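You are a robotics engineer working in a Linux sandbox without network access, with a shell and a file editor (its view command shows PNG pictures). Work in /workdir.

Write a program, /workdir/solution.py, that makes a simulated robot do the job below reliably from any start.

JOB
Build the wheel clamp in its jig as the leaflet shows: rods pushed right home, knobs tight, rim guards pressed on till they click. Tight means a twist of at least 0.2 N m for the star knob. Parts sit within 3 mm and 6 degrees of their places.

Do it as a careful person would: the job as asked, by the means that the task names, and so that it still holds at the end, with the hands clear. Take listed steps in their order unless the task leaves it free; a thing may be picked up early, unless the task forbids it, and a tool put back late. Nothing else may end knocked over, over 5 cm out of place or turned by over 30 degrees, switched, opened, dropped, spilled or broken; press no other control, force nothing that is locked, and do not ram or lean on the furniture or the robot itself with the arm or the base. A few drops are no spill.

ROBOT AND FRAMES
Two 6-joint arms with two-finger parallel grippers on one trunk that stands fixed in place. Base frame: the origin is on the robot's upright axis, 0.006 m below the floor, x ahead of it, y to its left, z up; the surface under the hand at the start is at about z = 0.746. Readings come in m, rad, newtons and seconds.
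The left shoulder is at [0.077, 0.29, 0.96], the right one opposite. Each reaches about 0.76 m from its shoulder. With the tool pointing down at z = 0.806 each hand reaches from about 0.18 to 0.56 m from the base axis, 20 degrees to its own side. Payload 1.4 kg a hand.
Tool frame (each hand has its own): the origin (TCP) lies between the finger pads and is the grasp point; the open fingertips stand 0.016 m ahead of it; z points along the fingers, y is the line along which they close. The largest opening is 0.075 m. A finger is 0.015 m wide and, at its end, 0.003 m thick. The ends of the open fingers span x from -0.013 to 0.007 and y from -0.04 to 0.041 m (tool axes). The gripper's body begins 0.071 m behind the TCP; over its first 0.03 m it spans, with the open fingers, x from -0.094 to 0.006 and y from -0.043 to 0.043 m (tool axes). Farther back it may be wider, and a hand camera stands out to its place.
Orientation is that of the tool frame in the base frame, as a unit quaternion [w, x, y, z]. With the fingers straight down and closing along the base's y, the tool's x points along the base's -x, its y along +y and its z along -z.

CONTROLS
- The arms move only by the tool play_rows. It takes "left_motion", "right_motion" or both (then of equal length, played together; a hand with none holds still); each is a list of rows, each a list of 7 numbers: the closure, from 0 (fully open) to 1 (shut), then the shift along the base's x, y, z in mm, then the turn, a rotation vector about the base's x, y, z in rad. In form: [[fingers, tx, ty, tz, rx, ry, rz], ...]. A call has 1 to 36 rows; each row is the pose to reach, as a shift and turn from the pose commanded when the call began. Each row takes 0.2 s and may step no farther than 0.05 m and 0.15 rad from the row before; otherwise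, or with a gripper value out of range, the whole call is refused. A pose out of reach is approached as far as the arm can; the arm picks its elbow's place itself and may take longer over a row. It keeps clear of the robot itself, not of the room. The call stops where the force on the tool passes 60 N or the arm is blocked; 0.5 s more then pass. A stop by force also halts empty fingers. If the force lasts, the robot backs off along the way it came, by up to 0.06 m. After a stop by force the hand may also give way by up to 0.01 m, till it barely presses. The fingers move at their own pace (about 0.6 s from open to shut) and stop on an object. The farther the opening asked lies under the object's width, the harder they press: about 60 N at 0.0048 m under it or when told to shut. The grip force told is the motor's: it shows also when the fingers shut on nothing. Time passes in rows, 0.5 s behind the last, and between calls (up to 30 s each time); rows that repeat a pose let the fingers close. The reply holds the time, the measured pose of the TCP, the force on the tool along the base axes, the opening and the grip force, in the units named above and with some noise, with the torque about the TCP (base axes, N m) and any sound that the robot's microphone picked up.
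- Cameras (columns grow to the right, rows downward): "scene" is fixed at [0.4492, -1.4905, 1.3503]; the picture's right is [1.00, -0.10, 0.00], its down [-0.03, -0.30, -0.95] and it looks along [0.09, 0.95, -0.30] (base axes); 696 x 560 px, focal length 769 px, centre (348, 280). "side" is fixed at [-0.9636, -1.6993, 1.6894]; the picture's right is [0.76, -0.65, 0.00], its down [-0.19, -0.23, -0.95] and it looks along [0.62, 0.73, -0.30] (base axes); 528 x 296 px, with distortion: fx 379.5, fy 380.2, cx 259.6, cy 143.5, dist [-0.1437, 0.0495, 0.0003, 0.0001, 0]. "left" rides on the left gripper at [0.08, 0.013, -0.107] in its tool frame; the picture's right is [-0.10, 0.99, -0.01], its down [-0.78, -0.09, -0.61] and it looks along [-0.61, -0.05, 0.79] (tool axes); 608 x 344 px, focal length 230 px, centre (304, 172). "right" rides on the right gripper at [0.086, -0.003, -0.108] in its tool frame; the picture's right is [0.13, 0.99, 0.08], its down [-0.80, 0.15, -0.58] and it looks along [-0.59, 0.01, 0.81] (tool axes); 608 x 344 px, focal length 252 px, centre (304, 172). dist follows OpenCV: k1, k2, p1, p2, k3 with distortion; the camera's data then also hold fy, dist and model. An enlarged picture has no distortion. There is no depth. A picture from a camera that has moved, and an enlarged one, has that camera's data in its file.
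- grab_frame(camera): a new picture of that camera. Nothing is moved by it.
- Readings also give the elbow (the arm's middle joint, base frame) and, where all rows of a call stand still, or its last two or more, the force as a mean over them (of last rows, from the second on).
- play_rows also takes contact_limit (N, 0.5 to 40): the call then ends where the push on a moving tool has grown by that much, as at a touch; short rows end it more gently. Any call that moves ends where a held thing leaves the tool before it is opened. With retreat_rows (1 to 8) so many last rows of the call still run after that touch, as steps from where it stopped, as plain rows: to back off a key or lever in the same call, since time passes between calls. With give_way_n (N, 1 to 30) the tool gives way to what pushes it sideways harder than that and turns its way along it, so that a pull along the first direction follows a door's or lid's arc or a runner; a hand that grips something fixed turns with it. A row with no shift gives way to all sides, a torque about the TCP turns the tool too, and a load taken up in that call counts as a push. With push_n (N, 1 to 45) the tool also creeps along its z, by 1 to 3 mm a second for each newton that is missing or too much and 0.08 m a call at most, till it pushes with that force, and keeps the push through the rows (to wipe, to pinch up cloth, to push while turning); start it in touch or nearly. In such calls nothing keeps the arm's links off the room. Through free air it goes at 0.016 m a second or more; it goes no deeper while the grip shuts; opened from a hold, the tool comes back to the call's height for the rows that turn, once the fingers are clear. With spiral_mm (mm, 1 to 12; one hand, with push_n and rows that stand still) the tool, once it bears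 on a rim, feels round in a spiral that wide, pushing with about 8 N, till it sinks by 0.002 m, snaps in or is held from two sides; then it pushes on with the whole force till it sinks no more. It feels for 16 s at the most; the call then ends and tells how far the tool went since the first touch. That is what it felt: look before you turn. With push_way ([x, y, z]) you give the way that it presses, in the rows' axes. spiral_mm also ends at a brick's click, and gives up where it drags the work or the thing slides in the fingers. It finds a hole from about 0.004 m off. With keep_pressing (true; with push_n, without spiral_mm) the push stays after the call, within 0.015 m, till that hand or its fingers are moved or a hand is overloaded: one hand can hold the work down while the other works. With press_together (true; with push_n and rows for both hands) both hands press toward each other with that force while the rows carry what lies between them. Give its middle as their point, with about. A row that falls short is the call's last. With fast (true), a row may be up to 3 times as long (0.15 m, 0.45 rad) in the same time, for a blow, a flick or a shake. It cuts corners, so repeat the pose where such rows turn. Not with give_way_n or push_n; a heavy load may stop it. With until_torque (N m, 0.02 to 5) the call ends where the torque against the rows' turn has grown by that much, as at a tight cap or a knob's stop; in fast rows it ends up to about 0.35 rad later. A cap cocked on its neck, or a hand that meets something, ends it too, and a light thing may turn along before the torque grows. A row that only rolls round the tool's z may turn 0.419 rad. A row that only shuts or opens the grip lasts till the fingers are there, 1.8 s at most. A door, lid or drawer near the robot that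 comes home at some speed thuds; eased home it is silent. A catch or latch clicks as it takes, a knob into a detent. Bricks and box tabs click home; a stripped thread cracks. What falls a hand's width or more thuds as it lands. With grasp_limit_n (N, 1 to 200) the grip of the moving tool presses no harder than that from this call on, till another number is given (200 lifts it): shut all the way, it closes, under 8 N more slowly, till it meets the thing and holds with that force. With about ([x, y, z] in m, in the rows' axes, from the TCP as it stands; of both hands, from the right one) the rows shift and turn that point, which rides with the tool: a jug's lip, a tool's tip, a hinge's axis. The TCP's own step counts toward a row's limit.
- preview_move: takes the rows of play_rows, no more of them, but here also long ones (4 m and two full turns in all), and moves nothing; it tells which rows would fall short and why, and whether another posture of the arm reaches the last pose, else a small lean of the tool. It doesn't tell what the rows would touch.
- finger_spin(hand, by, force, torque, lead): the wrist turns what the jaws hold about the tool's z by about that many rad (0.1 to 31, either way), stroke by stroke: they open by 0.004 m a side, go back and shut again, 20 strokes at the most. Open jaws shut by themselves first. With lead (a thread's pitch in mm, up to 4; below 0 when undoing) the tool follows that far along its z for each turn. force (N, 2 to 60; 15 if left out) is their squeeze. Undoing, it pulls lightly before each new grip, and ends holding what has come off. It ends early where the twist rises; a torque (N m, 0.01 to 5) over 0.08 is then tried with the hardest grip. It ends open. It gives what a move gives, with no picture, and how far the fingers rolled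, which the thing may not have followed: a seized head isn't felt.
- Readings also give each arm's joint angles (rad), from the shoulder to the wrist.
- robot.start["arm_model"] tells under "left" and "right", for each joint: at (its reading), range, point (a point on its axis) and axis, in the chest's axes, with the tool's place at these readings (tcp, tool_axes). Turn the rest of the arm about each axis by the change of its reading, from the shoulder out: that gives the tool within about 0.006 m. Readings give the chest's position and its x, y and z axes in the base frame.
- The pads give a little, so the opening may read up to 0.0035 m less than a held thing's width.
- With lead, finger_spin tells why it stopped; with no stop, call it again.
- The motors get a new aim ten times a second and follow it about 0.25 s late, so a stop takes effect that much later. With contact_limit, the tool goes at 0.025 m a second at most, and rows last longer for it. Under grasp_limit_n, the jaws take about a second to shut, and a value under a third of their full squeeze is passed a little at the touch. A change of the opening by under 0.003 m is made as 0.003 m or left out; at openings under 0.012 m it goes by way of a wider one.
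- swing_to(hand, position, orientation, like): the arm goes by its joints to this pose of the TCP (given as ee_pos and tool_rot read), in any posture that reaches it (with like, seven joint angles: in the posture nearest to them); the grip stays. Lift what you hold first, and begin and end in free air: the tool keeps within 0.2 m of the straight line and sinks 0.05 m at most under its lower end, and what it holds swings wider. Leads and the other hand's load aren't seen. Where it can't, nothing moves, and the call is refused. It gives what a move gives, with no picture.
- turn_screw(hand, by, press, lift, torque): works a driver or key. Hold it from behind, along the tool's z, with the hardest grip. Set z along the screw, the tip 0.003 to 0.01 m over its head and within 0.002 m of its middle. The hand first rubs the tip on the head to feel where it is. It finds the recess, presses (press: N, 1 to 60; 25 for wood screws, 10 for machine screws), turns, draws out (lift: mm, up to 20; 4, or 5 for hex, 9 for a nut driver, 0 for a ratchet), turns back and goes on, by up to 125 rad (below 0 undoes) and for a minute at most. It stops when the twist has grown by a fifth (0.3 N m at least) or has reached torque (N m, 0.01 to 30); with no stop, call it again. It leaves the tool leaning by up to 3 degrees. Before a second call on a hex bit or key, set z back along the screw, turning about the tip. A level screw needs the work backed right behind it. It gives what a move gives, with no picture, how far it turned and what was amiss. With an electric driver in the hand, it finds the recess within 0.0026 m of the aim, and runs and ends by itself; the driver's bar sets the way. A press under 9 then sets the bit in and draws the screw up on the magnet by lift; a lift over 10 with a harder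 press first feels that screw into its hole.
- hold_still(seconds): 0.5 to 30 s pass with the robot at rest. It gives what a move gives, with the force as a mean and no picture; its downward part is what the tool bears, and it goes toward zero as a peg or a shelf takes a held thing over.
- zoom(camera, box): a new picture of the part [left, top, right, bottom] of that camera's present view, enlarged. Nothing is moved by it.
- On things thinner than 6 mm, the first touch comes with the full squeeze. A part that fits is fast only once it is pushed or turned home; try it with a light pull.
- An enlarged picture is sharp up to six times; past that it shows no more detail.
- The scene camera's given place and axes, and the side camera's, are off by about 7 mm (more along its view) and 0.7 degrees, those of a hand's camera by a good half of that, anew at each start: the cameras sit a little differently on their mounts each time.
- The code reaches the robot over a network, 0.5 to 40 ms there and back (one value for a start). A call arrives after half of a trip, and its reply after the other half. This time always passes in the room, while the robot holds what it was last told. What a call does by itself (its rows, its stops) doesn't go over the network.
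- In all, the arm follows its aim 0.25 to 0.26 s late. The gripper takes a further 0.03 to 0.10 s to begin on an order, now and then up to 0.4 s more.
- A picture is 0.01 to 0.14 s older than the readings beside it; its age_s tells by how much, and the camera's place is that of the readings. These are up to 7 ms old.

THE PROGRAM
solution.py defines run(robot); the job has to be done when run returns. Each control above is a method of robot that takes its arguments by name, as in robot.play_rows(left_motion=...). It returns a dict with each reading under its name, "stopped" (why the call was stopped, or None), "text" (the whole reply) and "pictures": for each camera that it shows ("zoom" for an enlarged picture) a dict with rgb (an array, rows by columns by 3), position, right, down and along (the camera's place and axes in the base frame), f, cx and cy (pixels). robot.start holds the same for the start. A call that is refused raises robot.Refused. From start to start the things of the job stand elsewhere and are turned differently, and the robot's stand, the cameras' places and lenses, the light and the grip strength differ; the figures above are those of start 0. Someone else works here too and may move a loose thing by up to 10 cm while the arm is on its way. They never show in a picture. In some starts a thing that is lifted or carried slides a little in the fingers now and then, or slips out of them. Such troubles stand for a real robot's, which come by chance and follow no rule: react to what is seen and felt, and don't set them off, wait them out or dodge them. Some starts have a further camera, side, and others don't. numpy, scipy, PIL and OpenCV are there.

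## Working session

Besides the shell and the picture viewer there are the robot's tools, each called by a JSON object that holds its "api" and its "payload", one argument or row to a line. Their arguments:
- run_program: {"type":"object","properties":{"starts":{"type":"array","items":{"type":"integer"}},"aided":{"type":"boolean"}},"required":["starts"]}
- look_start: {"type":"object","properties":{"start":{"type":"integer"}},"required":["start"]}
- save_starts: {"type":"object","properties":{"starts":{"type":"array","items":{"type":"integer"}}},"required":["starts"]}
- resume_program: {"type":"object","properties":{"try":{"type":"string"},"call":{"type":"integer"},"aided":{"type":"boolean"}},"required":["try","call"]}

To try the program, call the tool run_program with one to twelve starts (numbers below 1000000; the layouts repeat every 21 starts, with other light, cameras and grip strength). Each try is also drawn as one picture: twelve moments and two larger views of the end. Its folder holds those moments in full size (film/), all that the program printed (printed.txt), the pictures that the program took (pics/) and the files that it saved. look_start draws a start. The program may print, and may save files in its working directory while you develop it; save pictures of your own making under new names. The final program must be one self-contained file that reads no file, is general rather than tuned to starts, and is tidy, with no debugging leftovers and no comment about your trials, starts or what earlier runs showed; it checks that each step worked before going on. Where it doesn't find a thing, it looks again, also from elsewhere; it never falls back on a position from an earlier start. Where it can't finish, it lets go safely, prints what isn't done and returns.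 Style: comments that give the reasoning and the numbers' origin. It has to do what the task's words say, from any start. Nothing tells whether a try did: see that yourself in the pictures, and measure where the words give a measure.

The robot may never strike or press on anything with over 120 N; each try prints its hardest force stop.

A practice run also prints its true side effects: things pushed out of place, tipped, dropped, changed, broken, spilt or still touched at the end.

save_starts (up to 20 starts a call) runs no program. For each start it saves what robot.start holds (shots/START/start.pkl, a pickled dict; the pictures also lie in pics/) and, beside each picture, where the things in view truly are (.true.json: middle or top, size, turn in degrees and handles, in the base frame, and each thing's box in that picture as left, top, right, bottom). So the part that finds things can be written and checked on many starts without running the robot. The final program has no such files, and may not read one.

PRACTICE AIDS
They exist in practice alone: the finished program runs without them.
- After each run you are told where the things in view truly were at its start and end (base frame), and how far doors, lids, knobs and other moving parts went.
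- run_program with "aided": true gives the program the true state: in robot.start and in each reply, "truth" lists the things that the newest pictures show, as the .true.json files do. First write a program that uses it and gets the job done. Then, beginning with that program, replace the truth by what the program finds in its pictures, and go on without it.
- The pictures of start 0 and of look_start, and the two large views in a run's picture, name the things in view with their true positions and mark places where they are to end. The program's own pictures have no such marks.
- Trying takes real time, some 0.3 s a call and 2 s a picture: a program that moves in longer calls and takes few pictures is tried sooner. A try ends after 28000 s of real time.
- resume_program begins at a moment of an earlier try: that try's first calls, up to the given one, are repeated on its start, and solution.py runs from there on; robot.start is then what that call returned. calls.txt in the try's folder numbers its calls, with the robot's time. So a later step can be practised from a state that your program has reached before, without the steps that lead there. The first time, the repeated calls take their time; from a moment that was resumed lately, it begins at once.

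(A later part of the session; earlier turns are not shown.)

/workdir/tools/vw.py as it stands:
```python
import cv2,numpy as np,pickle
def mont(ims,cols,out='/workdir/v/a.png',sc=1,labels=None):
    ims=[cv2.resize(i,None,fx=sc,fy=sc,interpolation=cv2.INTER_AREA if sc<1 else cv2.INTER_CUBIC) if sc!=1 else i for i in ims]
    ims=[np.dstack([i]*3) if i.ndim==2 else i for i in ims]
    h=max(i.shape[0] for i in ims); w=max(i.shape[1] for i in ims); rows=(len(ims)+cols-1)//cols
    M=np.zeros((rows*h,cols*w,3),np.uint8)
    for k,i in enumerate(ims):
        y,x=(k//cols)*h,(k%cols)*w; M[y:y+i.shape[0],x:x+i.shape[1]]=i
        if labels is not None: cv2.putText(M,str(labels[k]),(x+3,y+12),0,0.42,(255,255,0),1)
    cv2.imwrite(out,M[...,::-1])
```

```bash
cd /workdir && cat src/90_build.py
```

```text
# ---------------------------------------------------------------------------------------------
# The steps. Each has two halves: one takes the part from the hand to its seat, and the other
# looks whether it is home and works on it till it is.
# ---------------------------------------------------------------------------------------------

HOME = 2.2  # mm that a part may seem off: the 3 allowed, less the error of a picture


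def release(arm, seat, gap):
    thing = arm.load
    thing.T, thing.seat, seat.thing = seat.T, seat, thing
    arm.push(arm.tool, 0 * EZ, rows=2)
    let_go(arm, gap)


def press_home(bench, arm, seat, height):
    """Press the load down to where the tool has this height, and a guard on till it clicks. A push
    fit may take 42 N. The claws stand 20 mm outside the pockets and 70 mm over them, so the clamp's
    weight bears only 10 N there; what goes beyond that has to lean inwards by 20 in 70."""
    arm.push(shifted(arm.tool, (height - arm.tool[2, 3]) * EZ), -6 * EZ, rows=6)
    upright, inward = arm.tool, -np.sign(apply(inv(bench.jig.T), seat.T[:3, 3])[0]) * bench.jig.T[:3, 0]
    for force in range(10, 53, 6):
        if seat.name == 'rim guard' and not arm.clicked:
            arm.push(arm.tool, (force - 8) * 20 / 70 * inward - force * EZ, rows=3)
            P('   press', force, arm.force, arm.clicked)  #D
    arm.push(upright, -3 * EZ)
    seat.firm |= arm.clicked


def set_bracket(bench, arm, seat):
    tool, gap = carry(bench, arm, seat, seat.way[0])
    home = tool @ arm.hold
    for _ in range(4):
        if lower(arm, offer(bench, arm, seat, home)[2, 3] - 1) < 3.5:
            return release(arm, seat, gap)
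        P('MISSED')  #D
        arm.shift(20 * EZ)
    raise Trouble(f'the {seat.label} does not go into its pocket')


def set_upright(bench, arm, seat):
    height, gap = insert(bench, arm, seat, 6)
    press_home(bench, arm, seat, height)
    release(arm, seat, gap)


def seen_rise(bench, seat, arm, enough=HOME):
    """How many mm a part stands over its seat. The arm that has just left it looks first, if there
    is one; unless that shows less than `enough`, it is looked at from other sides too."""
    thing, sights, fits = seat.thing, [], []
    headings = range(0, 60, 12) if thing.name == 'star knob' else [0]
    prior = spread((1, 1, 5), np.array([2, 2, 2 * len(headings)]) * DEG)
    for _ in range(3):
        arm = arm or bench.face(thing, thing.marks, lambda some: 4 * some[:, 2] + likeness(some, sights))
        view, arm = arm.look(np.vstack([thing.corners, circle(24) + seat.T[:3, 3] - 25 * EZ]), 12), None
        sights.append(unit(view.eye - thing.middle))
        seen = see_host(bench, seat, view)
        fit = max((refine(thing.shape, seen @ seat.T @ at(z=rise) @ spin(2, turn * DEG), [view], prior,
                          bench.hulls(thing, thing.middle), 2)
                   for rise in np.arange(0, seat.depth, 4) for turn in headings), key=lambda fit: fit.score)
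        view.log['fits'].append((thing.name, fit.T))  #D
        P('seated %.2f' % fit.score, tw(twist_to(seen @ seat.T, fit.T)), terr(thing))  #D
        if fit.score > FOUND:
            # A lean of 4 degrees counts like standing just too high.
            rise = max((fit.T - seen @ seat.T)[2, 3], HOME - 4 + angle(fit.T[:3, 2], EZ) / DEG)
            if rise < enough:
                return rise
            fits.append((fit.score, rise, inv(seen) @ fit.T))
    if not fits:
        raise Lost(thing, 'is not in its seat')
    _, rise, thing.T = max(fits, key=rating)
    return rise


def finish_upright(bench, seat, arm):
    thing = seat.thing
    for again in (True, True, True, False):
        # Short of its click a guard stands only 2 mm high. One that is seen right down after
        # several full pushes is on, even if nothing was heard.
        enough = HOME if seat.firm or thing.name != 'rim guard' else -math.inf if again else 1
        if seen_rise(bench, seat, arm, enough) < enough:
            return
        move = Move(bench, thing, Grasps(bench, thing, Place(thing.T)))
        P('AGAIN', move.cost)  #D
        if again and move.cost < np.inf and grasp(bench, move):
            arm = move.arm
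            press_home(bench, arm, seat, arm.tool[2, 3] + (seat.T - thing.T)[2, 3])
            release(arm, seat, move.gap)
    raise Lost(thing, 'sits wrongly')


def sight_rod(bench, arm, seat, order):
    """Measure the held rod against the sliding bracket. The hand's own fingers hide the rod's tip,
    so the other hand looks, from above and from the side."""
    rod, tool = arm.load, arm.tool
    mouth = seat.depth - rod.shape.bounds[1, 2]
    marks = apply(seat.T, np.arange(mouth + 10, mouth + 130, 15)[:, None] * EZ)
    views = []
    for liked in (EZ + bench.jig.T[:3, 0], -bench.jig.T[:3, 0] - EZ / 2)[::order]:
        other = bench.face(rod, marks[:5], lambda sights: -5 * sights @ liked, [bench.other(arm)])
        views.append(other.look(np.vstack([marks, seat.host.thing.corners]), 5))
        views[-1].T = inv(see_host(bench, seat, views[-1])) @ views[-1].T
        views[-1].log['T'] = views[-1].T; views[-1].log['fits'] = [(seat.host.name, seat.host.T)]  #D
    prior = spread(4, np.array([1, 4, 1]) * DEG, tool[:3, :3], apply(tool, PAD) - rod.middle)
    fit = fit_rod(rod.shape, rod.T, views, prior, 16, bench.hulls(rod) + arm.hulls())
    for view in views: view.log['fits'].append((rod.name, fit.T))  #D
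    P('  rod %.2f' % fit.score, fit.count, tw(twist_to(rod.T, fit.T)), [unit(v.eye - marks[0]) for v in views])  #D
    if fit.score < FOUND:
        raise Trouble('the rod in the hand could not be seen')
    rod.T, arm.hold = fit.T, inv(tool) @ fit.T


def glide(arm, T, way, stride=20.0):
    """Move along `way` so as to end at T, and take out the drift across it after every stride.
    Gives up where the tool trails by 12 mm. Returns how far it is left short."""
    ahead, count = unit(way), math.ceil(norm(way) / stride)
    goals = [arm.reading_for(shifted(T, share * way)) for share in np.linspace(-1, 0, count + 1)]
    for last, goal in zip(goals, goals[1:]):
        miss = twist_to(arm.reading, last)
        trailing = miss[:3] @ ahead
        P('    glide', tw(miss), arm.force)  #D
        if trailing > 12:
            break
        miss[:3] -= trailing * ahead
        arm.shift(twist_to(last, goal) + 0.6 * miss, 6)
    return (T[:3, 3] - arm.tool[:3, 3]) @ ahead


def line_up_rod(bench, arm, seat, home):
    """Hold the rod in line with its bores. Returns the tool's pose for the rod being home."""
    for attempt in range(3):
        sight_rod(bench, arm, seat, (-1) ** attempt)
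        rod, tool = arm.load, home @ inv(arm.hold)
        miss = np.cross(apply(rod.T, rod.shape.bounds * EZ) - home[:3, 3], home[:3, 2])
        P('  miss', miss.ravel(), terr(rod))  #D
        tip = apply(inv(tool) @ seat.T, rod.shape.bounds[0] * EZ)
        arm.settle(shifted(tool, seat.way[0]), 1.0, 0.8, 8, tip, 0.6 * DEG)
        if np.abs(miss).max() < 4:
            break
    bench.park(bench.other(arm))
    return tool


def set_rod(bench, arm, seat):
    rod, ahead, (outside, inside) = arm.load, -seat.T[:3, 2], seat.way
    tool, gap = carry(bench, arm, seat, outside - 20 * ahead)
    home = tool @ arm.hold
    arm.settle(shifted(tool, outside), 2, 2, square=0.6 * DEG)
    for _ in range(4):
        tool = line_up_rod(bench, arm, seat, home)
        short = glide(arm, shifted(tool, inside), inside - outside, 10)
        P('short %.1f' % short)  #D
        # A rod that butts against the carriage stays 22 mm short.
        if short < 12:
            release(arm, seat, gap)
            rod.T = shifted(seat.T, inside - short * ahead)
            return
        glide(arm, shifted(tool, outside), outside - inside + short * ahead)
    raise Trouble(f'the {seat.label} does not go into its bores')


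def shove_rod(bench, seat):
    """Push a rod home by its tail, with the fingers leaning the way that it goes."""
    rod, ahead = seat.thing, -seat.T[:3, 2]
    way = (seat.T[:3, 3] - rod.middle) @ ahead * ahead
    tail = Grips([(8 + 8 * G[2, 2], 2 * ROD_RADIUS, [G])
                  for G in round_grips(LYING, ROD_HALF - 16, 6, range(-60, 61, 10)) if G[2, 2] < 0.01], bench.scale)
    move = Move(bench, rod, Grasps(bench, rod, Place(seat.T, (-way, 0 * EZ)), tail))
    if move.cost == np.inf:
        raise Trouble(f'the {seat.label} cannot be taken by its tail')
    arm, move.place, move.pick, move.put = move.arm, Place(seat.T, (-way, 0 * EZ)), shifted(move.pick, -way), move.pick
    P('shove', arm.side, '%.1f' % move.cost, move.put[:3, 2], move.put[:3, 0], move.blocker(bench))  #D
    if make_room(bench, move):
        return
    bench.park(bench.other(arm))
    arm.opening = move.gap
    bench.travel(arm, arm.over(move.pick, 25))
    arm.settle(move.pick, 0.8, 0.8, 4)
    arm.set_gap(0)
    short = glide(arm, move.put, way)
    # Where it stops early, its tip has met a bore's edge; stirring the tail helps it in.
    for stir in circle(3, 0, 4) @ seat.T[:3, :3].T:
        if short > 15:
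            P('STIR %.1f' % short)  #D
            arm.push(shifted(move.put, -short * ahead), 8 * ahead + stir)
    end = move.put if short <= 15 else arm.tool
    if short <= 15:
        arm.push(end, 18 * ahead, rows=8)
        seat.firm = True
    P('push', tw(twist_to(arm.tool, move.put)), arm.force)  #D
    arm.push(end, 3 * ahead)
    rod.T = shifted(seat.T, min((arm.tool - move.put)[:3, 3] @ ahead, 0) * ahead)
    let_go(arm, move.gap)


def rod_short(bench, seat):
    """By how many mm a rod's tail, seen from above, is short of home."""
    rod, ahead = seat.thing, -seat.T[:3, 2]
    marks = apply(rod.T, (rod.shape.bounds[1, 2] - np.arange(-10, 35, 10))[:, None] * EZ)
    arm = bench.face(rod, marks, lambda sights: 5 * np.abs(sights @ ahead) - 2 * sights[:, 2])
    view = arm.look(np.vstack([marks, seat.host.thing.corners]), 15)
    view.T = inv(see_host(bench, seat, view)) @ view.T
    fit = fit_rod(rod.shape, rod.T, [view], spread((0.5, 0.5, 10), 0.2 * DEG, rod.T[:3, :3]), 10, bench.hulls(rod))
    view.log['T'] = view.T; view.log['fits'] = [(seat.host.name, seat.host.T), (rod.name, fit.T)]  #D
    P('rod short %.1f seen %.1f score %.2f' % ((seat.T - rod.T)[:3, 3] @ ahead, (seat.T - fit.T)[:3, 3] @ ahead, fit.score), fit.count)  #D
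    return (seat.T - fit.T)[:3, 3] @ ahead


def finish_rod(bench, seat, _):
    last = math.inf
    for _ in range(6):
        if seat.firm:
            short = rod_short(bench, seat)
            seat.thing.T = seat.T @ at(z=short)
            # The brackets' play in their pockets makes a rod that is home seem up to 2 mm short.
            # Deep in the last bore nothing but its cap can stop it twice at the same spot.
            if short < HOME + 2 or last - 1 < short < 8:
                return
            last = short
        shove_rod(bench, seat)
    raise Trouble(f'the {seat.label} does not go home')


KNOB_GAP = 48  # the star is 37 to 40 mm across
THREAD, PITCH = 7.2, 1.2  # mm that a knob runs down once it rests on the stud, and mm a turn
TIGHT = 0.5  # N m as read: the 0.2 asked for, with room for the joints' friction


def best_stroke(bench, seat):
    """The longest clockwise stroke that a hand can make on a knob: the arm and its tool poses.
    An upright hand seldom reaches that far, so a leaning one swings round the stud."""
    knob, strokes = seat.thing, []
    grips = [G for G in knob.kind.grips.poses if G[1, 1] > 0.999 and G[0, 2] > -0.01 and G[2, 2] < 0]
    for arm, grip in itertools.product(bench.arms, grips):
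        tools = seat.T @ spin(2, -np.arange(72) * 5 * DEG) @ grip
        good = np.minimum(arm.joints(tools)[1], arm.joints(shifted(tools, 8 * EZ))[1]) > 0.1
        good[good] = room_costs(bench, arm, knob, tools[good], KNOB_GAP) < 2.5
        for first in np.flatnonzero(good & ~np.roll(good, 1)):
            count = np.roll(good, -first).argmin()
            spare = max(count - 37, 0) // 2
            strokes.append((min(count, 37) - grip[0, 2], arm, np.roll(tools, -first, 0)[spare:count - spare]))
    return max(strokes, key=rating)[1:]


def knob_torque(arm, seat):
    """How hard (N m) a knob resists being turned clockwise. Friction alone shows as 0.1."""
    return (arm.torque + np.cross(arm.tool[:3, 3] - seat.T[:3, 3], arm.force) / 1000)[2]


def tighten(bench, seat):
    """Run a knob down stroke by stroke. A grip of 15 N slips at 0.3 to 0.9 N m, so the end of the
    thread is met softly. The last twist is given with the full grip, and measured."""
    arm, tools = best_stroke(bench, seat)
    bench.park(bench.other(arm))
    arm.opening, left = KNOB_GAP, THREAD * bench.scale
    bench.travel(arm, arm.over(tools[0], 25))
    while left > -THREAD / 2:
        view = arm.look(seat.thing.corners, 25)
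        stroke = shifted(see_host(bench, seat, view) @ tools, max(left, 0) * EZ)
        arm.settle(stroke[0], 2, 2, square=2 * DEG)
        arm.set_gap(0, 15)
        if arm.gap < 25:
            raise Lost(seat.thing, 'is not on its stud')
        # Aiming 3 mm low keeps some newtons on the thread, so that it takes.
        path = arm.joints(shifted(stroke, -3 * EZ))[0]
        for k in range(0, len(path) - 1, 6):
            arm.follow(path[k:k + 7], 1.4)
            if knob_torque(arm, seat) > 0.25:
                arm.set_gap(0)
                arm.push(arm.tool, 0 * EZ, -1.1 * EZ)
                P('tight?', knob_torque(arm, seat), left, terr(seat.thing))  #D
                tight = knob_torque(arm, seat) > TIGHT
                arm.push(arm.tool, 0 * EZ, -0.2 * EZ, rows=2)
                if tight:
                    let_go(arm, KNOB_GAP)
                    return arm
                arm.set_gap(0, 15)
        left -= PITCH * (len(path) - 1) / 72
        arm.set_gap(KNOB_GAP)
        arm.follow(arm.joints(stroke)[0][::-1], 1.4)
    raise Trouble(f'the {seat.label} does not get tight')


def set_knob(bench, arm, seat):
    release(arm, seat, insert(bench, arm, seat, 4.5)[1])


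def finish_knob(bench, seat, arm):
    if not seat.firm:
        arm = tighten(bench, seat)
    seat.firm = seen_rise(bench, seat, arm) < HOME
    if not seat.firm:
        raise Trouble(f'the {seat.label} binds short of its seat')


STEPS = {'guide rod': (set_rod, finish_rod), 'star knob': (set_knob, finish_knob),
         **dict.fromkeys(('clamp claw', 'rim guard'), (set_upright, finish_upright)),
         **dict.fromkeys(POCKET_Y, (set_bracket, finish_upright))}
```

```bash
cd /workdir && cat src/10_geom.py | head -120; cat tools/lg tools/sm tools/show tools/tr; cat exp/hook.py exp/full.py exp/res.py
```

```text
import contextlib
import copy
import itertools
import math
from operator import itemgetter

import cv2
import numpy as np
from scipy.linalg import block_diag
from scipy.optimize import least_squares
from scipy.spatial import ConvexHull
from scipy.spatial.transform import Rotation

# ---------------------------------------------------------------------------------------------
# Geometry. Lengths are in mm and angles in rad throughout; poses are 4 x 4 matrices.
# ---------------------------------------------------------------------------------------------

DEG = math.pi / 180
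EX, EY, EZ = np.eye(3)
rating = itemgetter(0)  # of a (rating, what is rated) pair


def norm(v):
    return float(np.linalg.norm(v))


def unit(v):
    v = np.asarray(v, float)
    return v / np.maximum(np.linalg.norm(v, axis=-1, keepdims=True), 1e-12)


def rot(vector):
    return cv2.Rodrigues(np.array(vector, float))[0]


def rotvec(matrix):
    return Rotation.from_matrix(matrix).as_rotvec()


def pose(rotation=None, position=(0, 0, 0)):
    T = np.eye(4)
    if rotation is not None:
        T[:3, :3] = rotation
    T[:3, 3] = position
    return T


def inv(T):
    return pose(T[:3, :3].T, -T[:3, :3].T @ T[:3, 3])


def apply(T, points):
    return np.asarray(points, float) @ T[:3, :3].T + T[:3, 3]


def shifted(T, shift):
    return pose(None, shift) @ T


def turned(T, vector, about=None):
    """T turned by a rotation vector about a point (its own origin by default)."""
    about = T[:3, 3] if about is None else about
    R = rot(vector)
    return pose(R @ T[:3, :3], about + R @ (T[:3, 3] - about))


def nudged(T, twist):
    return pose(rot(twist[3:]) @ T[:3, :3], T[:3, 3] + twist[:3])


def twist_to(A, B):
    """The shift and turn for which nudged(A, twist) is B."""
    return np.concatenate([B[:3, 3] - A[:3, 3], rotvec(B[:3, :3] @ A[:3, :3].T)])


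def lever(arm):
    """The matrix that turns a twist about a point into the same twist about point + arm."""
    matrix = np.eye(6)
    matrix[:3, 3:] = np.cross(np.eye(3), arm).T
    return matrix


def spin(axis, angles):
    """Poses turned about the x, y or z axis (0, 1, 2), one for each angle."""
    angles = np.asarray(angles, float)
    T = np.tile(np.eye(4), angles.shape + (1, 1))
    i, j = (axis + 1) % 3, (axis + 2) % 3
    T[..., i, i] = T[..., j, j] = np.cos(angles)
    T[..., j, i], T[..., i, j] = np.sin(angles), -np.sin(angles)
    return T


def at(x=0.0, y=0.0, z=0.0):
    return pose(None, (x, y, z))


def angle(a, b):
    return math.atan2(norm(np.cross(a, b)), float(np.dot(a, b)))


def arc(a, b):
    """The shortest rotation vector that turns direction a into direction b."""
    axis = np.cross(a, b)
    if norm(axis) < 1e-9:
        axis = np.cross(a, EX if abs(a[0]) < 0.9 else EY)
    return unit(axis) * angle(a, b)


def heading(v):
    return math.atan2(v[1], v[0])


def nearest_rotation(matrix):
    u, _, vt = np.linalg.svd(matrix)
    return u @ vt


def circle(radius, z=0.0, n=36):
    a = np.arange(n) * 2 * math.pi / n
    return np.stack([radius * np.cos(a), radius * np.sin(a), np.full(n, float(z))], 1)
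#!/bin/bash
# lg RUN START a b [grep] [width]
awk -v a=$3 -v b=$4 'match($0,/^\[[0-9]+/){n=substr($0,2,RLENGTH-1)+0} n>=a&&n<=b&&length($0)' /workdir/runs/$1_start$2/printed.txt | grep -v "^Trying\|CKPT trouble" | grep -E "${5:-.}" | sed -E 's/ [0-9]+s\]/]/; s/  +/ /g; s/\[ /[/g' | cut -c1-${6:-130}
#!/usr/bin/env python3
# sm RUN [START..]: one-line summary per start + troubles
import sys,glob,re
a=sys.argv
for d in sorted(glob.glob(f'/workdir/runs/{a[1]}_start*'),key=lambda d:int(d.split('start')[1])):
    st=d.split('start')[1]
    if a[2:] and st not in a[2:]: continue
    s=open(d+'/printed.txt').read()
    ck=[m for m in re.findall(r'\[(\d+) (\d+)s\] CKPT (.*)',s) if m[2] not in('trouble','early')]
    end=re.search(r'\[(\d+) (\d+)s\] end',s)
    print(f'== {st}: {len(ck)-1}/15 done; last',ck[-1] if ck else None,'end',end and end.groups(),'missed',s.count('MISSED'),'again',s.count('AGAIN'),'stir',s.count('STIR'),'snap',len(re.findall('snap|click',s)),'thud',s.count('thud'),'moves',s.count('] move'))
    T=re.findall(r'\[(\d+) \d+s\] TROUBLE (.*)',s); last=None; out=[]
    for n,t in T:
        if t.startswith('Traceback'):
            tb=s[s.index(f'[{n} '):]; tb=tb[tb.index('Traceback'):]; L=tb[:tb.index('CKPT')].strip().split('\n'); t=' '.join(x.strip() for x in L if x.startswith('  File'))[-45:]+' '+[x for x in L if 'Error' in x or 'Refused' in x][-1]
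        if t!=last: out.append(f'{n} {t[:150]}')
        else: out[-1]+='+'
        last=t
    if out: print('    ',' | '.join(out[:9]))
#!/usr/bin/env python3
# show RUN START n1,n2,.. [cols] [scale]
import sys; sys.path.insert(0,'/workdir/tools')
from dev import *
a=sys.argv; ns=[k for p in a[3].split(',') for k in (range(int(p.split('-')[0]),int(p.split('-')[-1])+1))]
show(a[1],a[2],ns,int(a[4]) if len(a)>4 else 2,float(a[5]) if len(a)>5 else 1)
#!/usr/bin/env python3
# tr RUN START a b name : truth of things with that name in the pictures of calls a..b
import pickle,glob,sys
a=sys.argv; last=None
for l in pickle.load(open(glob.glob(f'/workdir/runs/*{a[1]}_start{a[2]}/log.pkl')[0],'rb')):
    if int(a[3])<=l['n']<=int(a[4]):
        o=[([round(1000*x) for x in t['centre']],t['yaw'],t['tilt']) for t in l['truth'] or [] if a[5] in t['name']]
        if o!=last and o: print(l['n'],l['side'][0],o)
        last=o or last
# ---- dev hooks ----
import pickle, time, traceback, base64, zlib
np.set_printoptions(suppress=True,precision=2,linewidth=200)
LOG=[]; PLAY=[]; CKPT={}
class Rec:
    def __init__(s,robot): s.r=robot; s.start=robot.start; s.Refused=robot.Refused; s.n=0; s.clock=0; s.last=robot.start; s.truth=robot.start.get('truth')
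    def __getattr__(s,k):
        def f(**kw):
            r=getattr(s.r,k)(**kw); s.n+=1; s.clock=r.get('clock',s.clock); s.last=r
            if r.get('truth') and r.get('pictures'): s.truth=r['truth']
            extra=[l for l in r['text'].split('\n') if l and not l.startswith(('left','right','clock','chest','stops so far'))]
            if extra and not r.get('pictures'): print('   #%d'%s.n,k,extra)
            return r
        return f
def P(*a): print('[%d %.0fs]'%(ROBOT.n,ROBOT.clock),*a)
def tw(t): return np.r_[t[:3],t[3:]/DEG]
_look=Arm.look
def look(self,*a,**k):
    v=_look(self,*a,**k); v.n=ROBOT.n
    LOG.append(dict(n=v.n,side=self.side,f=v.f,c=v.centre+.5,T=v.T,reading=v.reading,gap=self.gap,mount=self.mount,truth=ROBOT.last.get('truth'),fits=[])); v.log=LOG[-1]
    return v
Arm.look=look
def dev_run(body):
    def run(robot):
        global ROBOT
        ROBOT=Rec(robot); t=time.process_time()
        try: body(ROBOT)
        except Exception: print(traceback.format_exc())
        P('end; cpu %.0f'%(time.process_time()-t))
        pickle.dump(LOG,open('log.pkl','wb')); pickle.dump(PLAY,open('play.pkl','wb')); pickle.dump(CKPT,open('ckpt.pkl','wb')); print('\n'*3000)
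    return run
_play=Arm.play
def play(self,aims,**k):
    try: _play(self,aims,**k)
    finally: PLAY.append(dict(n=ROBOT.n,side=self.side,aim=self.aim,reading=self.reading,force=self.force,torque=self.torque,gap=self.gap))
Arm.play=play
def state_of(b):
    return dict(firm=[s.firm for s in b.seats],lost=[t.lost for t in b.things],done=[k for k,s in enumerate(b.seats) if s.done],table=b.table,scale=b.scale,border=b.border,unseen=b.unseen,things=[(t.name,t.T,t.seat and b.seats.index(t.seat)) for t in b.things],
        arms=[dict(errors=a.errors,told_mount=a.told_mount,aim=a.aim,opening=a.opening,hold=a.hold,load=a.load and b.things.index(a.load)) for a in b.arms],
        wide=[dict(f=a.wide['f'],cx=a.wide['cx'],cy=a.wide['cy'],shape=np.shape(a.wide['rgb'])) for a in b.arms])
def ckpt(b,tag): CKPT[ROBOT.n]=pickle.loads(pickle.dumps(state_of(b))); P('CKPT',tag)
def restore(robot):
    states=pickle.loads(zlib.decompress(base64.b64decode(BLOB)))
    c=min(states,key=lambda c:norm(np.subtract(c.get('key',0),robot.start['left_ee_pos']+robot.start['right_ee_pos'])))
    if 'key' not in c: robot.start['pictures']={s:dict(w,rgb=np.zeros(w['shape'],np.uint8),right=EX,down=EY,along=EZ,position=EX) for s,w in zip(('right','left'),c['wide'])}
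    b=Bench(robot); b.table,b.scale,b.border,b.unseen=c['table'],c['scale'],c['border'],c['unseen']; b.kinds=make_kinds(b.scale)
    b.things=[Thing(b.kinds[n],T) for n,T,_ in c['things']]; b.jig=b.things[0]; b.seats=make_seats(b)
    for t,(_,_,k) in zip(b.things,c['things']):
        if k is not None: t.seat=b.seats[k]; t.seat.thing=t; t.seat.done=k in c.get('done',[k])
    for s,f in zip(b.seats,c.get('firm',[])): s.firm=f
    for t,f in zip(b.things,c.get('lost',[])): t.lost=f
    for a,d in zip(b.arms,c['arms']):
        a.__dict__.update(d)
        if a.load is not None: a.load=b.things[a.load]
    return b
def true_of(th,truth=None):
    c=[t for t in truth or ROBOT.truth or [] if t['name']==th.name]
    return min(c,key=lambda t:norm(th.middle-1000*np.array(t['centre']))) if c else None
def terr(th):
    t=true_of(th); return (th.middle-1000*np.array(t['centre'])).round(1) if t else None
run=dev_run(run)
@dev_run
def run(robot):
    b=restore(robot); b.unseen=0
    try: free_hands(b)
    except Trouble as e: P('TROUBLE',e)
    for seat in [s for s in b.seats if not s.done][:COUNT]: persist(3,build_in,b,seat)
COUNT=1
```

```bash
cd /workdir && tools/lg 036 13 136 200 "" 200 | head -50; echo ------; tools/lg 036 14 0 466 "TROUBLE|locate guide|Stopped" 200 | head -30
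```

```text
[136] locate star knob 0.70 296 [1.32 0.89 -0.52 0.46 -0.67 0.43] dz -0.3 [3.6 2.5 -2.6]
[136] CKPT stock
[136] move rim guard [253. -251. 758.] right 2.7 20 ROUGH
[138] locate rim guard 0.63 289 [0.4 -0.06 1.96 0. 0. 4.79] dz 2.0 [0.9 2.2 0.7]
[141] locate rim guard 0.01 308 [-6.5 1.25 0.27 0. 0. 5.34] dz 2.2 [-5.6 3.4 1. ]
[145] locate rim guard 0.00 312 [-1.86 1.27 -0.84 0. -0. 0.2 ] dz 1.1 [-1. 3.4 -0.1]
[149] TROUBLE a rim guard is not between the fingers
[155] TROUBLE the right arm did not get there (it fell short)
------
[107] locate guide rod 0.03 1 [-0.3 0.4 -0.04 -1.19 -0.05 1.23] dz -2.6 [-1.9 -1.8 -4.9]
[113] locate guide rod 0.79 2 [3.68 1.55 7.45 -0.81 0.53 -0.37] dz 1.5 [-4.6 -1. -0.8]
[119] locate guide rod 0.25 0 [0. 0. 0. 0.35 -0.01 -0. ] dz 5.2 [233.1 4.3 2.9]
[283] locate guide rod 0.00 0 [0. 0. 0. -0.35 -0.07 -0. ] dz -6.3 [169.1 18.8 -0.9]
[290] locate guide rod 0.24 0 [0. 0. 0. 2.98 -0.99 -0. ] dz 8.9 [250.2 34.6 6.6]
[290] TROUBLE a guide rod was not found
[354] locate guide rod 0.00 1 [-0.8 -5.19 -0.18 -1.73 0.07 1.4 ] dz -3.2 [-2.5 -2.1 -5.5]
[360] locate guide rod 0.81 2 [3.75 -1.22 8.18 -1.05 0.23 -0.5 ] dz 2.6 [-5.2 -1.9 0.3]
[366] locate guide rod 0.08 0 [0. 0. 0. -0.75 0.04 0. ] dz 2.8 [38.9 19. 0.5]
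[371] locate guide rod 0.33 1 [22.04 41.31 1.29 1.74 -0.55 0.47] dz 6.3 [261.9 66.5 4. ]
[464] TROUBLE the right arm did not get there (it fell short)
[465] TROUBLE the right arm did not get there (it fell short)
Stopped: the right arm did not get there (it fell short). Not done: the whole clamp.
```

```bash
cd /workdir && cat tools/pl; tools/pl 036 13 136 158; tools/show 036 13 138,141,145 3 0.7; ls runs/036_start13/ runs/036_start13/film; ls runs | tail -30
```

```text
#!/usr/bin/env python3
# pl RUN START a b : joint aims & readings (deg) relative to first
import sys; sys.path.insert(0,'/workdir/tools')
from dev import *
a=sys.argv; PL=[p for p in pickle.load(open(rundir(a[1],a[2])+'/play.pkl','rb')) if int(a[3])<=p['n']<=int(a[4])]; side=PL[0]['side']; B=at(*ARM_BASE[side]); q0=joints_for(inv(B)@PL[0]['aim'])
for p in PL:
    if p['side']==side: print(p['n'],(joints_for(inv(B)@p['aim'])-q0)/DEG,(joints_for(inv(B)@p['reading'])-q0)/DEG,p['reading'][:3,3]-PL[0]['aim'][:3,3])
137 [0. 0. 0. 0. 0. 0.] [-0.11 -0.16 -0.2   0.46 -0.29 -0.21] [-0.21  0.27  1.02]
139 [-0.41  5.95  2.91 -9.26 -1.46 -4.61] [-0.5   6.28  2.42 -8.82 -1.09 -3.96] [  2.19  -1.03 -23.68]
140 [-0.4   5.87  3.19 -9.56 -1.91 -5.26] [-0.4   5.94  3.01 -9.39 -1.63 -4.85] [  0.79  -0.13 -24.38]
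142 [ -0.36   9.94   4.44 -14.87  -1.93  -5.23] [ -0.47   7.     3.38 -10.71  -1.69  -5.02] [  0.39  -0.43 -28.18]
143 [ -0.3   13.32   5.07 -18.87  -1.94  -5.15] [ -0.47   7.     3.38 -10.71  -1.69  -5.02] [  0.39  -0.43 -28.18]
144 [ -0.23  16.87   5.56 -22.89  -1.95  -5.07] [ -0.47   7.     3.38 -10.71  -1.69  -5.02] [  0.39  -0.43 -28.18]
146 [ -0.14  20.62   5.96 -27.05  -1.95  -4.96] [ -0.47   7.     3.38 -10.71  -1.69  -5.02] [  0.39  -0.43 -28.18]
147 [ -0.07  24.44   6.13 -31.02  -1.96  -4.88] [ -0.47   7.     3.38 -10.71  -1.69  -5.02] [  0.39  -0.43 -28.18]
148 [ -0.01  28.33   6.14 -34.92  -1.98  -4.8 ] [ -0.47   7.     3.38 -10.71  -1.69  -5.02] [  0.39  -0.43 -28.18]
149 [ -0.01  28.33   6.14 -34.92  -1.98  -4.8 ] [ -0.22   7.02   3.36 -10.71  -1.54  -5.03] [  0.39  -0.03 -28.18]
150 [ -0.22   7.02   3.36 -10.71  -1.54  -5.03] [-0.75 -5.55 -2.9   7.89 -1.62 -5.32] [-0.51 -2.03 24.62]
151 [ -0.22   7.02   3.36 -10.71  -1.54  -5.03] [-0.72 -5.59 -2.98  8.01 -1.61 -5.29] [-0.41 -1.93 25.02]
152 [-0.22 -2.6  -1.47  3.74 -1.54 -5.03] [-0.72 -5.59 -2.98  8.01 -1.61 -5.29] [-0.41 -1.93 25.02]
153 [  0.15  23.56 -39.47  43.51  -4.23 -12.52] [ -0.18  21.68 -40.53  46.05  -3.93 -12.7 ] [26.69  7.67 83.62]
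155 [ -0.79 -10.23 -17.63  34.98  -4.65 -13.29] [ -0.79 -10.23 -17.63  34.98  -4.65 -13.29] [-21.21  -4.23  95.02]
156 [-40.86  15.99 -37.66  49.27  -4.07 -11.48] [-40.89  15.61 -37.2   48.86  -4.3  -11.43] [ -11.41 -132.43   99.42]
158 [ -7.01  15.88 -37.5   49.27  -4.15 -12.66] [ -6.97  15.96 -37.52  49.36  -4.44 -12.82] [  7.19 -19.63  99.92]
runs/036_start13/:
calls.txt
ckpt.pkl
film
film.png
log.pkl
pics
play.pkl
printed.txt
solution.py

runs/036_start13/film:
00_0s.png
01_37s.png
02_68s.png
03_119s.png
04_172s.png
05_215s.png
06_298s.png
07_374s.png
08_520s.png
09_717s.png
10_797s.png
11_907s.png
024_start0
025_start0
026_start0
027_start0
028_start1
028_start16
028_start3
028_start6
029_start1
029_start16
029_start2
029_start3
029_start4
029_start5
029_start6
029_start7
030_start16
031_start16
032_start16
033_start16
034_start1
035_start1
036_start10
036_start11
036_start12
036_start13
036_start14
036_start18
036_start8
036_start9
```

View /workdir/v/a.png

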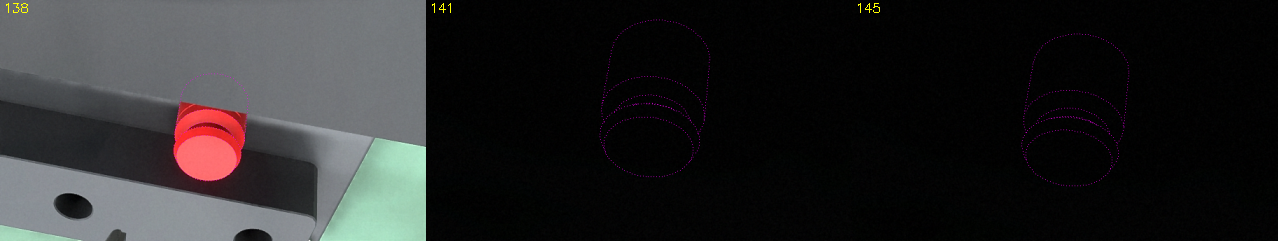

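View /workdir/runs/036_start13/film.png

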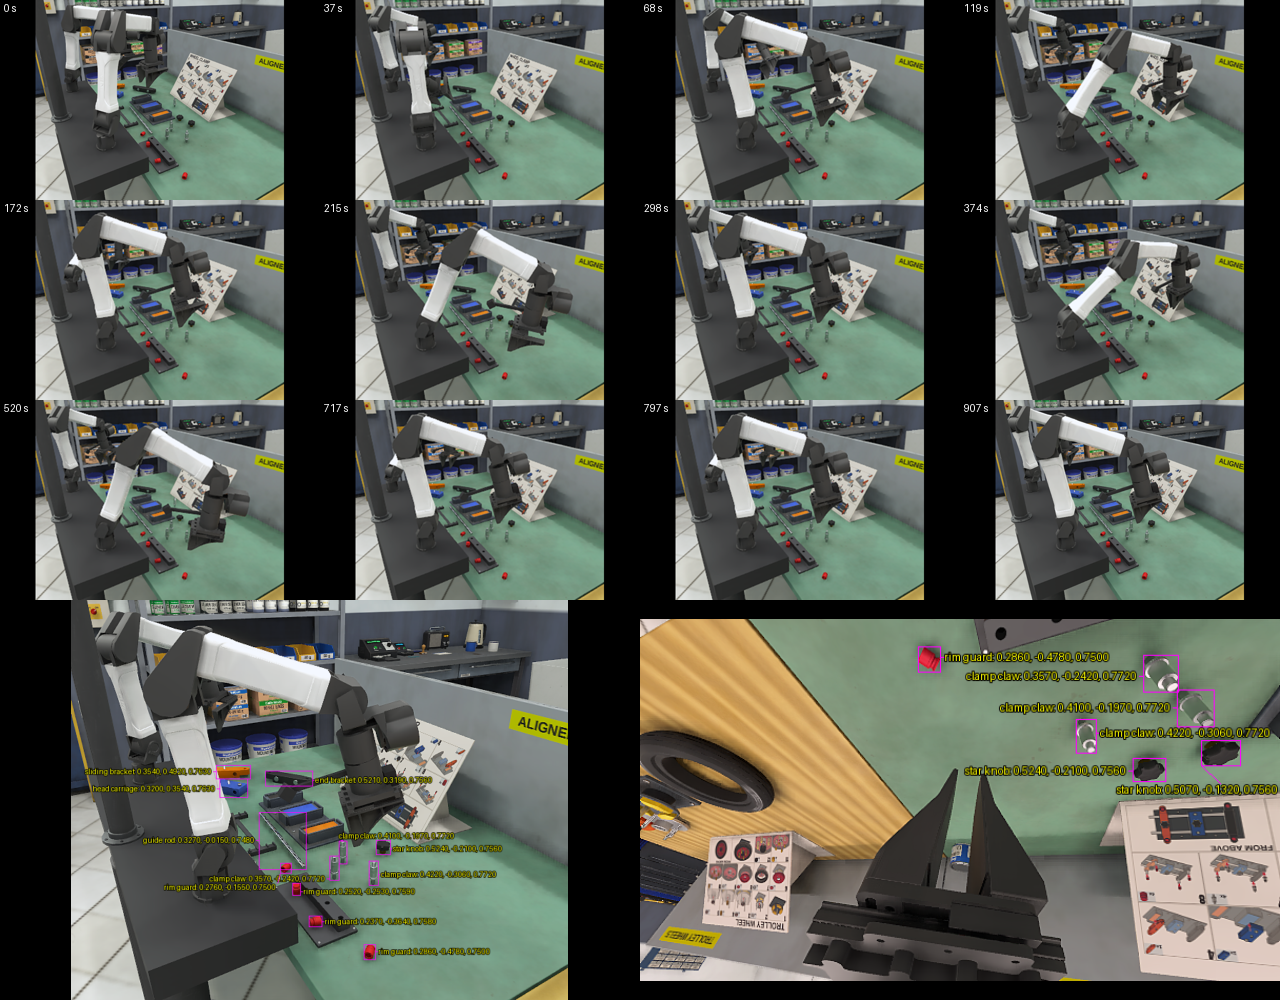

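```bash
cd /workdir && sed -n 120,223p src/10_geom.py; sed -n 1,60p src/20_shapes.py | grep -n "def \|^[A-Z]" ; grep -n "def hand_balls" -A22 src/20_shapes.py; grep -n "def finger_hulls" -A20 src/20_shapes.py; cat tools/dev.py
```

```text
    return np.stack([radius * np.cos(a), radius * np.sin(a), np.full(n, float(z))], 1)


def rectangle(half_x, half_y, z=0.0):
    return np.array([[half_x, -half_y, z], [half_x, half_y, z],
                     [-half_x, half_y, z], [-half_x, -half_y, z]], float)


class Hull:
    """A convex solid, as its corners and its face planes (normal . x + offset <= 0 inside)."""

    def __init__(self, points, planes=None):
        self.points = np.asarray(points, float).reshape(-1, 3)
        if planes is None:
            planes = np.unique(ConvexHull(self.points).equations.round(4), axis=0)
        self.planes = planes
        self.centre = self.points.mean(0)
        self.radius = math.sqrt(((self.points - self.centre) ** 2).sum(1).max())

    def moved(self, T, grow=0.0):
        normals = self.planes[:, :3] @ T[:3, :3].T
        offsets = self.planes[:, 3] - normals @ T[:3, 3] - grow
        hull = Hull(apply(T, self.points), np.column_stack([normals, offsets]))
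        hull.radius += 2 * max(grow, 0)
        return hull


def hidden(eye, points, hulls):
    """Which points lie behind one of the hulls; a point on a hull's own surface is not hidden."""
    rays = points - eye
    lengths = np.linalg.norm(rays, axis=1)
    out = np.zeros(len(points), bool)
    if not hulls or not len(points):
        return out
    centres = np.array([h.centre for h in hulls]) - eye
    radii = np.array([h.radius for h in hulls])[:, None]
    along = centres @ (rays / lengths[:, None]).T
    near = ((centres ** 2).sum(1)[:, None] - along ** 2 < radii ** 2) & (along - radii < lengths)
    for k in np.flatnonzero(near.any(1)):
        chosen = np.flatnonzero(near[k] & ~out)
        planes = hulls[k].planes
        slope = rays[chosen] @ planes[:, :3].T + 1e-12
        t = -(planes[:, :3] @ eye + planes[:, 3] + 0.1) / slope
        enter = np.where(slope < 0, t, 0).max(1, initial=0)
        leave = np.where(slope > 0, t, 1).min(1, initial=1)
        out[chosen] = enter < leave
    return out


class Shape:
    """A rigid thing: the edges that a camera can see of it, and convex solids that fill it."""

    def __init__(self):
        self.pieces = []
        self.hulls = []

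    def add_edges(self, a, b, face_a, face_b, outline_only=False):
        flag = np.full((len(a), 1), float(outline_only))
        self.pieces.append(np.hstack([a, b, np.broadcast_to(face_a, a.shape),
                                      np.broadcast_to(face_b, a.shape), flag]))

    def mark(self, ring, normal):
        """A closed line drawn on a face: a hole's rim or the border of a painted patch."""
        self.add_edges(ring, np.roll(ring, -1, 0), normal, normal)

    def loft(self, rings, round_=False, soft=(), solid=True):
        """A body through a stack of counter-clockwise rings. The sides of a round body, and the
        rings listed in soft, show only where they form the outline."""
        rings = np.asarray(rings, float)
        ahead = np.roll(rings, -1, 1)
        sides = unit(np.cross(ahead[1:] - rings[:-1], rings[1:] - ahead[:-1]))
        up = unit(np.cross(rings[0] - rings[0].mean(0), ahead[0] - rings[0].mean(0)).sum(0))
        faces = [-up, *sides, up]
        for j, ring in enumerate(rings):
            self.add_edges(ring, ahead[j], faces[j], faces[j + 1], j in soft)
        for j, side in enumerate(sides):
            if (rings[j + 1] - rings[j]).mean(0) @ up > 0.3:
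                self.add_edges(rings[j], rings[j + 1], np.roll(side, 1, 0), side, round_)
                if solid:
                    self.hulls.append(Hull(rings[j:j + 2]))

    def block(self, half_x, half_y, bottom, top, x=0.0, y=0.0):
        self.loft([rectangle(half_x, half_y, z) + [x, y, 0] for z in (bottom, top)])

    def lathe(self, profile, T=np.eye(4), n=36, soft=()):
        self.loft([apply(T, circle(r, z, n)) for r, z in profile], round_=n > 8, soft=soft)

    def finish(self, scale=1.0):
        """Scale the shape and cut its edges into pieces short enough to be culled one by one."""
        edges = np.vstack(self.pieces)
        count = np.ceil(np.linalg.norm(edges[:, 3:6] - edges[:, :3], axis=1) / 5).astype(int)
        self.index = np.repeat(np.arange(len(edges)), count)
        self.part = np.concatenate([np.arange(c) for c in count])[:, None]
        self.count = count[self.index][:, None]
        edges = edges[self.index]
        self.step = (edges[:, 3:6] - edges[:, :3]) / self.count * scale
        self.start = edges[:, :3] * scale + self.part * self.step
        self.face_a, self.face_b = edges[:, 6:9], edges[:, 9:12]
        self.outline_only = edges[:, 12] > 0
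        self.hulls = [Hull(h.points * scale, h.planes * [1, 1, 1, scale]) for h in self.hulls]
        self.corners = np.vstack([h.points for h in self.hulls] or [self.start])
        self.bounds = np.array([self.corners.min(0), self.corners.max(0)])
        self.boxes = np.array([(h.points.min(0), h.points.max(0)) for h in self.hulls])
        return self
9:POCKET_Y = {'end bracket': 121.96, 'head carriage': 0.0, 'sliding bracket': -121.76}
10:HALF_WIDTH = {'end bracket': 16.65, 'head carriage': 25.1, 'sliding bracket': 16.65}
11:PLATE_TOP, POCKET_FLOOR, POCKET_TOP = 7.72, 31.74, 37.98
13:BRACKET_TOP, BORE_X, BORE_Z, EAR_HOLE_X, STUD_TOP = 29.0, 37.3, 15.2, 73.1, 42.5
15:ROD_RADIUS, ROD_HALF = 6.4, 158.0
16:CLAW_PIN, CLAW_SHOULDER, CLAW_LENGTH = 17.8, 49.8, 61.0
17:GUARD_RADIUS, GUARD_LENGTH = 8.83, 21.37
18:KNOB_HEIGHT = 28.4
21:def jig_shape():
40:def holder_shape():
51:def rack_shape():
153:def hand_balls(gap, mount):
154-    """Balls (x, y, z, radius) that cover the fingers, the gripper's body and its camera."""
155-    balls = []
156-    for z in (15, 11, 6, 0, -7, -15, -25, -37, -50):
157-        radius = 1 + 0.08 * (15 - z)
158-        far, thick = np.interp(z, FINGER_Z, FINGER_FAR), np.interp(z, FINGER_Z, FINGER_THICK)
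159-        inner, outer = gap / 2 + radius, gap / 2 + thick - radius / 2
160-        spots = [(6.5, inner), *np.linspace((6.5, outer), (far + 0.5, inner + 1), 3 + (z < 5))]
161-        balls += [(x, side * y, z, radius) for x, y in spots for side in (-1, 1)]
162-    for y in np.linspace(-1, 1, 5) * max(40, gap / 2 + 16):
163-        balls += [(x, y, z, 13) for x, z in ((-86, -64), (-55, -70), (-25, -70), (4, -64), (6, -90))]
164-    # The camera is a cube of 24 mm behind its lens, on a thin bracket from the wrist.
165-    balls += [(*p, 6) for p in apply(mount, list(itertools.product((-8, 8), (-8, 8), (-4, -22))))]
166-    balls += [(*p, 10) for p in np.linspace(apply(mount, (0, 22, -20)), (5, 0, -122), 4)]
167-    balls += [(-44, 0, -115, 38), (-44, 0, -170, 50)]
168-    return np.array(balls)
144:def finger_hulls(gap):
145-    """Solids round the fingers and the palm: what the camera cannot see past."""
146-    sections = np.array([[(7.3, 0, z), (7.3, thick, z), (far, 0, z), (far, 3, z)]
147-                         for z, far, thick in zip(FINGER_Z, FINGER_FAR, FINGER_THICK)])
148-    hulls = [Hull((sections[k:k + 2] + gap / 2 * EY) * [1, side, 1])
149-             for k in range(3) for side in (-1, 1)]
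150-    return hulls + [Hull([rectangle(54, 64, z) - 41 * EX for z in (-90, -66)])]
151-
152-
153-def hand_balls(gap, mount):
154-    """Balls (x, y, z, radius) that cover the fingers, the gripper's body and its camera."""
155-    balls = []
156-    for z in (15, 11, 6, 0, -7, -15, -25, -37, -50):
157-        radius = 1 + 0.08 * (15 - z)
158-        far, thick = np.interp(z, FINGER_Z, FINGER_FAR), np.interp(z, FINGER_Z, FINGER_THICK)
159-        inner, outer = gap / 2 + radius, gap / 2 + thick - radius / 2
160-        spots = [(6.5, inner), *np.linspace((6.5, outer), (far + 0.5, inner + 1), 3 + (z < 5))]
161-        balls += [(x, side * y, z, radius) for x, y in spots for side in (-1, 1)]
162-    for y in np.linspace(-1, 1, 5) * max(40, gap / 2 + 16):
163-        balls += [(x, y, z, 13) for x, z in ((-86, -64), (-55, -70), (-25, -70), (4, -64), (6, -90))]
164-    # The camera is a cube of 24 mm behind its lens, on a thin bracket from the wrist.
import sys,glob,pickle,time; sys.path.insert(0,'/workdir/tools')
for _f in sorted(glob.glob('/workdir/src/*.py')): exec(compile(open(_f).read(),_f,'exec'))
from vw import mont
np.set_printoptions(suppress=True,precision=2,linewidth=170)
def overlay(view,items,others=(),k=1,im=None):
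    im=cv2.resize(view.rgb,None,fx=k,fy=k,interpolation=cv2.INTER_CUBIC) if im is None else im
    for j,(sh,T) in enumerate(items):
        _,px,_,_=edge_samples(sh,T,view,others,most=900,spacing=4/k)
        for x,y in np.round((px+.5)*k-.5).astype(int): im[y,x]=[(255,0,255),(255,255,0),(0,255,255)][j%3]
    return im
def rundir(run,start): return glob.glob(f'/workdir/runs/*{run if run!="S" else 14+int(start)//10}_start{start}')[0]
def load_views(d,tag=None,ns=None):
    out=[]
    files=sorted((f for f in glob.glob(d+'/pics/*.png') if '/000_' not in f),key=lambda f:int(f.split('/')[-1].split('_')[0])); log=pickle.load(open(d+'/log.pkl','rb'))
    for L,fn in zip(log,files[-len(log):]):
        if (tag is None or L.get('tag')==tag) and (ns is None or L['n'] in ns):
            rgb=cv2.imread(fn)[...,::-1].copy()
            v=View(rgb,L['f'],*L['c'],L['T'],[h.moved(inv(L['mount']),1.2) for h in finger_hulls(L['gap'])]); v.log=L; v.n=L['n']; v.arm=L['side']; out.append(v)
    return out
class ROB: start=pickle.load(open('/workdir/shots/0/start.pkl','rb'))
def load_bench(d):
    c=pickle.load(open(d+'/cal.pkl','rb')); b=Bench(ROB)
    for a,e,t in zip(b.arms,c['errors'],c['told']): a.errors=e; a.told_mount=t
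    j=c['jig']; b.table,b.scale=j[2],j[4]; b.kinds=make_kinds(b.scale); b.jig=Thing(b.kinds['jig'],at(*j[:3])@spin(2,j[3]))
    b.things=[b.jig,Thing(b.kinds['leaflet'],b.jig.T@at(x=170)),Thing(b.kinds['stand'],np.eye(4))]; b.cal=c
    return b
def tw(t): return np.r_[t[:3],t[3:]/DEG]
def log_truth(d):
    T={}
    for L in pickle.load(open(d+'/log.pkl','rb')):
        for t in L.get('truth') or []: T[(t['name'],round(t['centre'][0]*100),round(t['centre'][1]*100))]=t
    return list(T.values())
def bench_of(c):
    b=Bench(ROB); b.table,b.scale,b.border,b.unseen=c['table'],c['scale'],c['border'],c['unseen']; b.kinds=make_kinds(b.scale)
    b.things=[Thing(b.kinds[n],T) for n,T,_ in c['things']]; b.jig=b.things[0]; b.seats=make_seats(b)
    for t,(_,_,k) in zip(b.things,c['things']):
        if k is not None: t.seat=b.seats[k]; t.seat.thing=t; t.seat.done=k in c.get('done',[k])
    for a,d in zip(b.arms,c['arms']):
        a.__dict__.update(d); a.reading=a.aim
        if a.load is not None: a.load=b.things[a.load]
    return b
def state(s): return bench_of(pickle.load(open(f'/workdir/exp/state/{s}.pkl','rb')))
def P(*a): print(*a)
def ck(run,start,n=None):
    C=pickle.load(open(rundir(run,start)+'/ckpt.pkl','rb')); return bench_of(C[n or max(C)])
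def show(run,start,ns,cols=2,sc=1):
    d=rundir(run,start); C=pickle.load(open(d+'/ckpt.pkl','rb')); kinds=make_kinds(C[max(C)]['scale']) if C else state(int(start)%21).kinds
    V=load_views(d,ns=ns); import os
    if os.path.exists('/workdir/v/a.png'): os.remove('/workdir/v/a.png')
    mont([overlay(v,[(kinds[n].shape,T) for n,T in v.log['fits']]) for v in V],cols,labels=[v.n for v in V],sc=sc)
```

```bash
cd /workdir && grep -n "#1[3-6][0-9] " runs/036_start13/printed.txt | cut -c1-300 | head; sed -n 140,158p runs/036_start13/calls.txt | cut -c1-200; grep -h "^   #" runs/036_*/printed.txt | sed -E 's/#[0-9]+//; s/[0-9]+(\.[0-9]+)?/N/g' | sort | uniq -c | sort -rn | cut -c1-260 | head -20
```

```text
140 247.5 s play_rows
141 247.5 s zoom
142 248.7 s play_rows
143 249.6 s play_rows
144 250.5 s play_rows
145 250.5 s zoom
146 251.5 s play_rows
147 252.4 s play_rows
148 253.3 s play_rows
149 254.7 s play_rows
150 257.0 s play_rows
151 257.9 s play_rows
152 258.6 s play_rows
153 261.0 s play_rows
154 261.0 s zoom
155 263.1 s play_rows
156 265.9 s play_rows
157 265.9 s grab_frame
158 268.2 s play_rows
   1373     play_rows ['head pan, tilt: [N, N]']
      1     play_rows ['stopped in row N (right hand): the held thing left the tool; the commanded pose is now the measured one']
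      1     play_rows ['head pan, tilt: [N, N]', 'stopped in row N (left hand): the arm was blocked; the commanded pose is now the measured one']
```

```bash
cd /workdir && tools/lg 036 10 173 250 "" 160 | head -30; tools/pl 036 10 173 182; tools/tr 036 10 170 426 "head"
```

```text
[173] host 0.61 240 [-0.88 -1.1 0.88 -0.05 -0.16 0.01]
[173] seated 0.44 [-0.16 0.19 1.72 0.07 1.38 -0.13] [-0. -0.5 1.2]
[173] CKPT end bracket
[173] move head carriage [293. 281. 761.] left 3.6 5 5 to head carriage
[175] locate head carriage 0.06 359 [14.66 31.41 -2.43 -0. 0. -9.4 ] dz -2.4 [-2.9 -41.6 -2. ]
[175] TROUBLE a head carriage is gone from its place
[180] TROUBLE the left arm did not get there (it fell short)
[242] TROUBLE the right arm did not get there (it fell short)
174 [0. 0. 0. 0. 0. 0.] [ 0.06  0.2  -0.2   0.17  0.19  0.35] [-0.01 -0.37 -0.01]
176 [0. 0. 0. 0. 0. 0.] [ 0.11  0.16 -0.14  0.06  0.27  0.41] [ 0.09 -0.37 -0.01]
177 [ 0.   -6.64 -4.64 11.28  0.    0.  ] [ 0.03 -6.35 -4.62 10.9   0.27  0.17] [ 0.79 -0.67 38.99]
178 [ -6.2   12.29 -33.21  28.41   5.65  90.94] [ -6.    12.1  -32.96  28.15   5.68  90.89] [25.39 -1.97 76.79]
180 [-10.99 -28.09  -0.8    9.63   1.02  87.64] [-10.99 -28.09  -0.8    9.63   1.02  87.64] [-32.51  -3.87  92.89]
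181 [ 23.16 -12.96 -26.27  23.54   4.9   95.21] [ 22.7  -13.44 -25.68  22.68   4.5   94.43] [  3.79 130.03 153.59]
173 l [([293, 280, 761], -172.0, 0)]
175 l [([311, 354, 761], -173.0, 0)]
```

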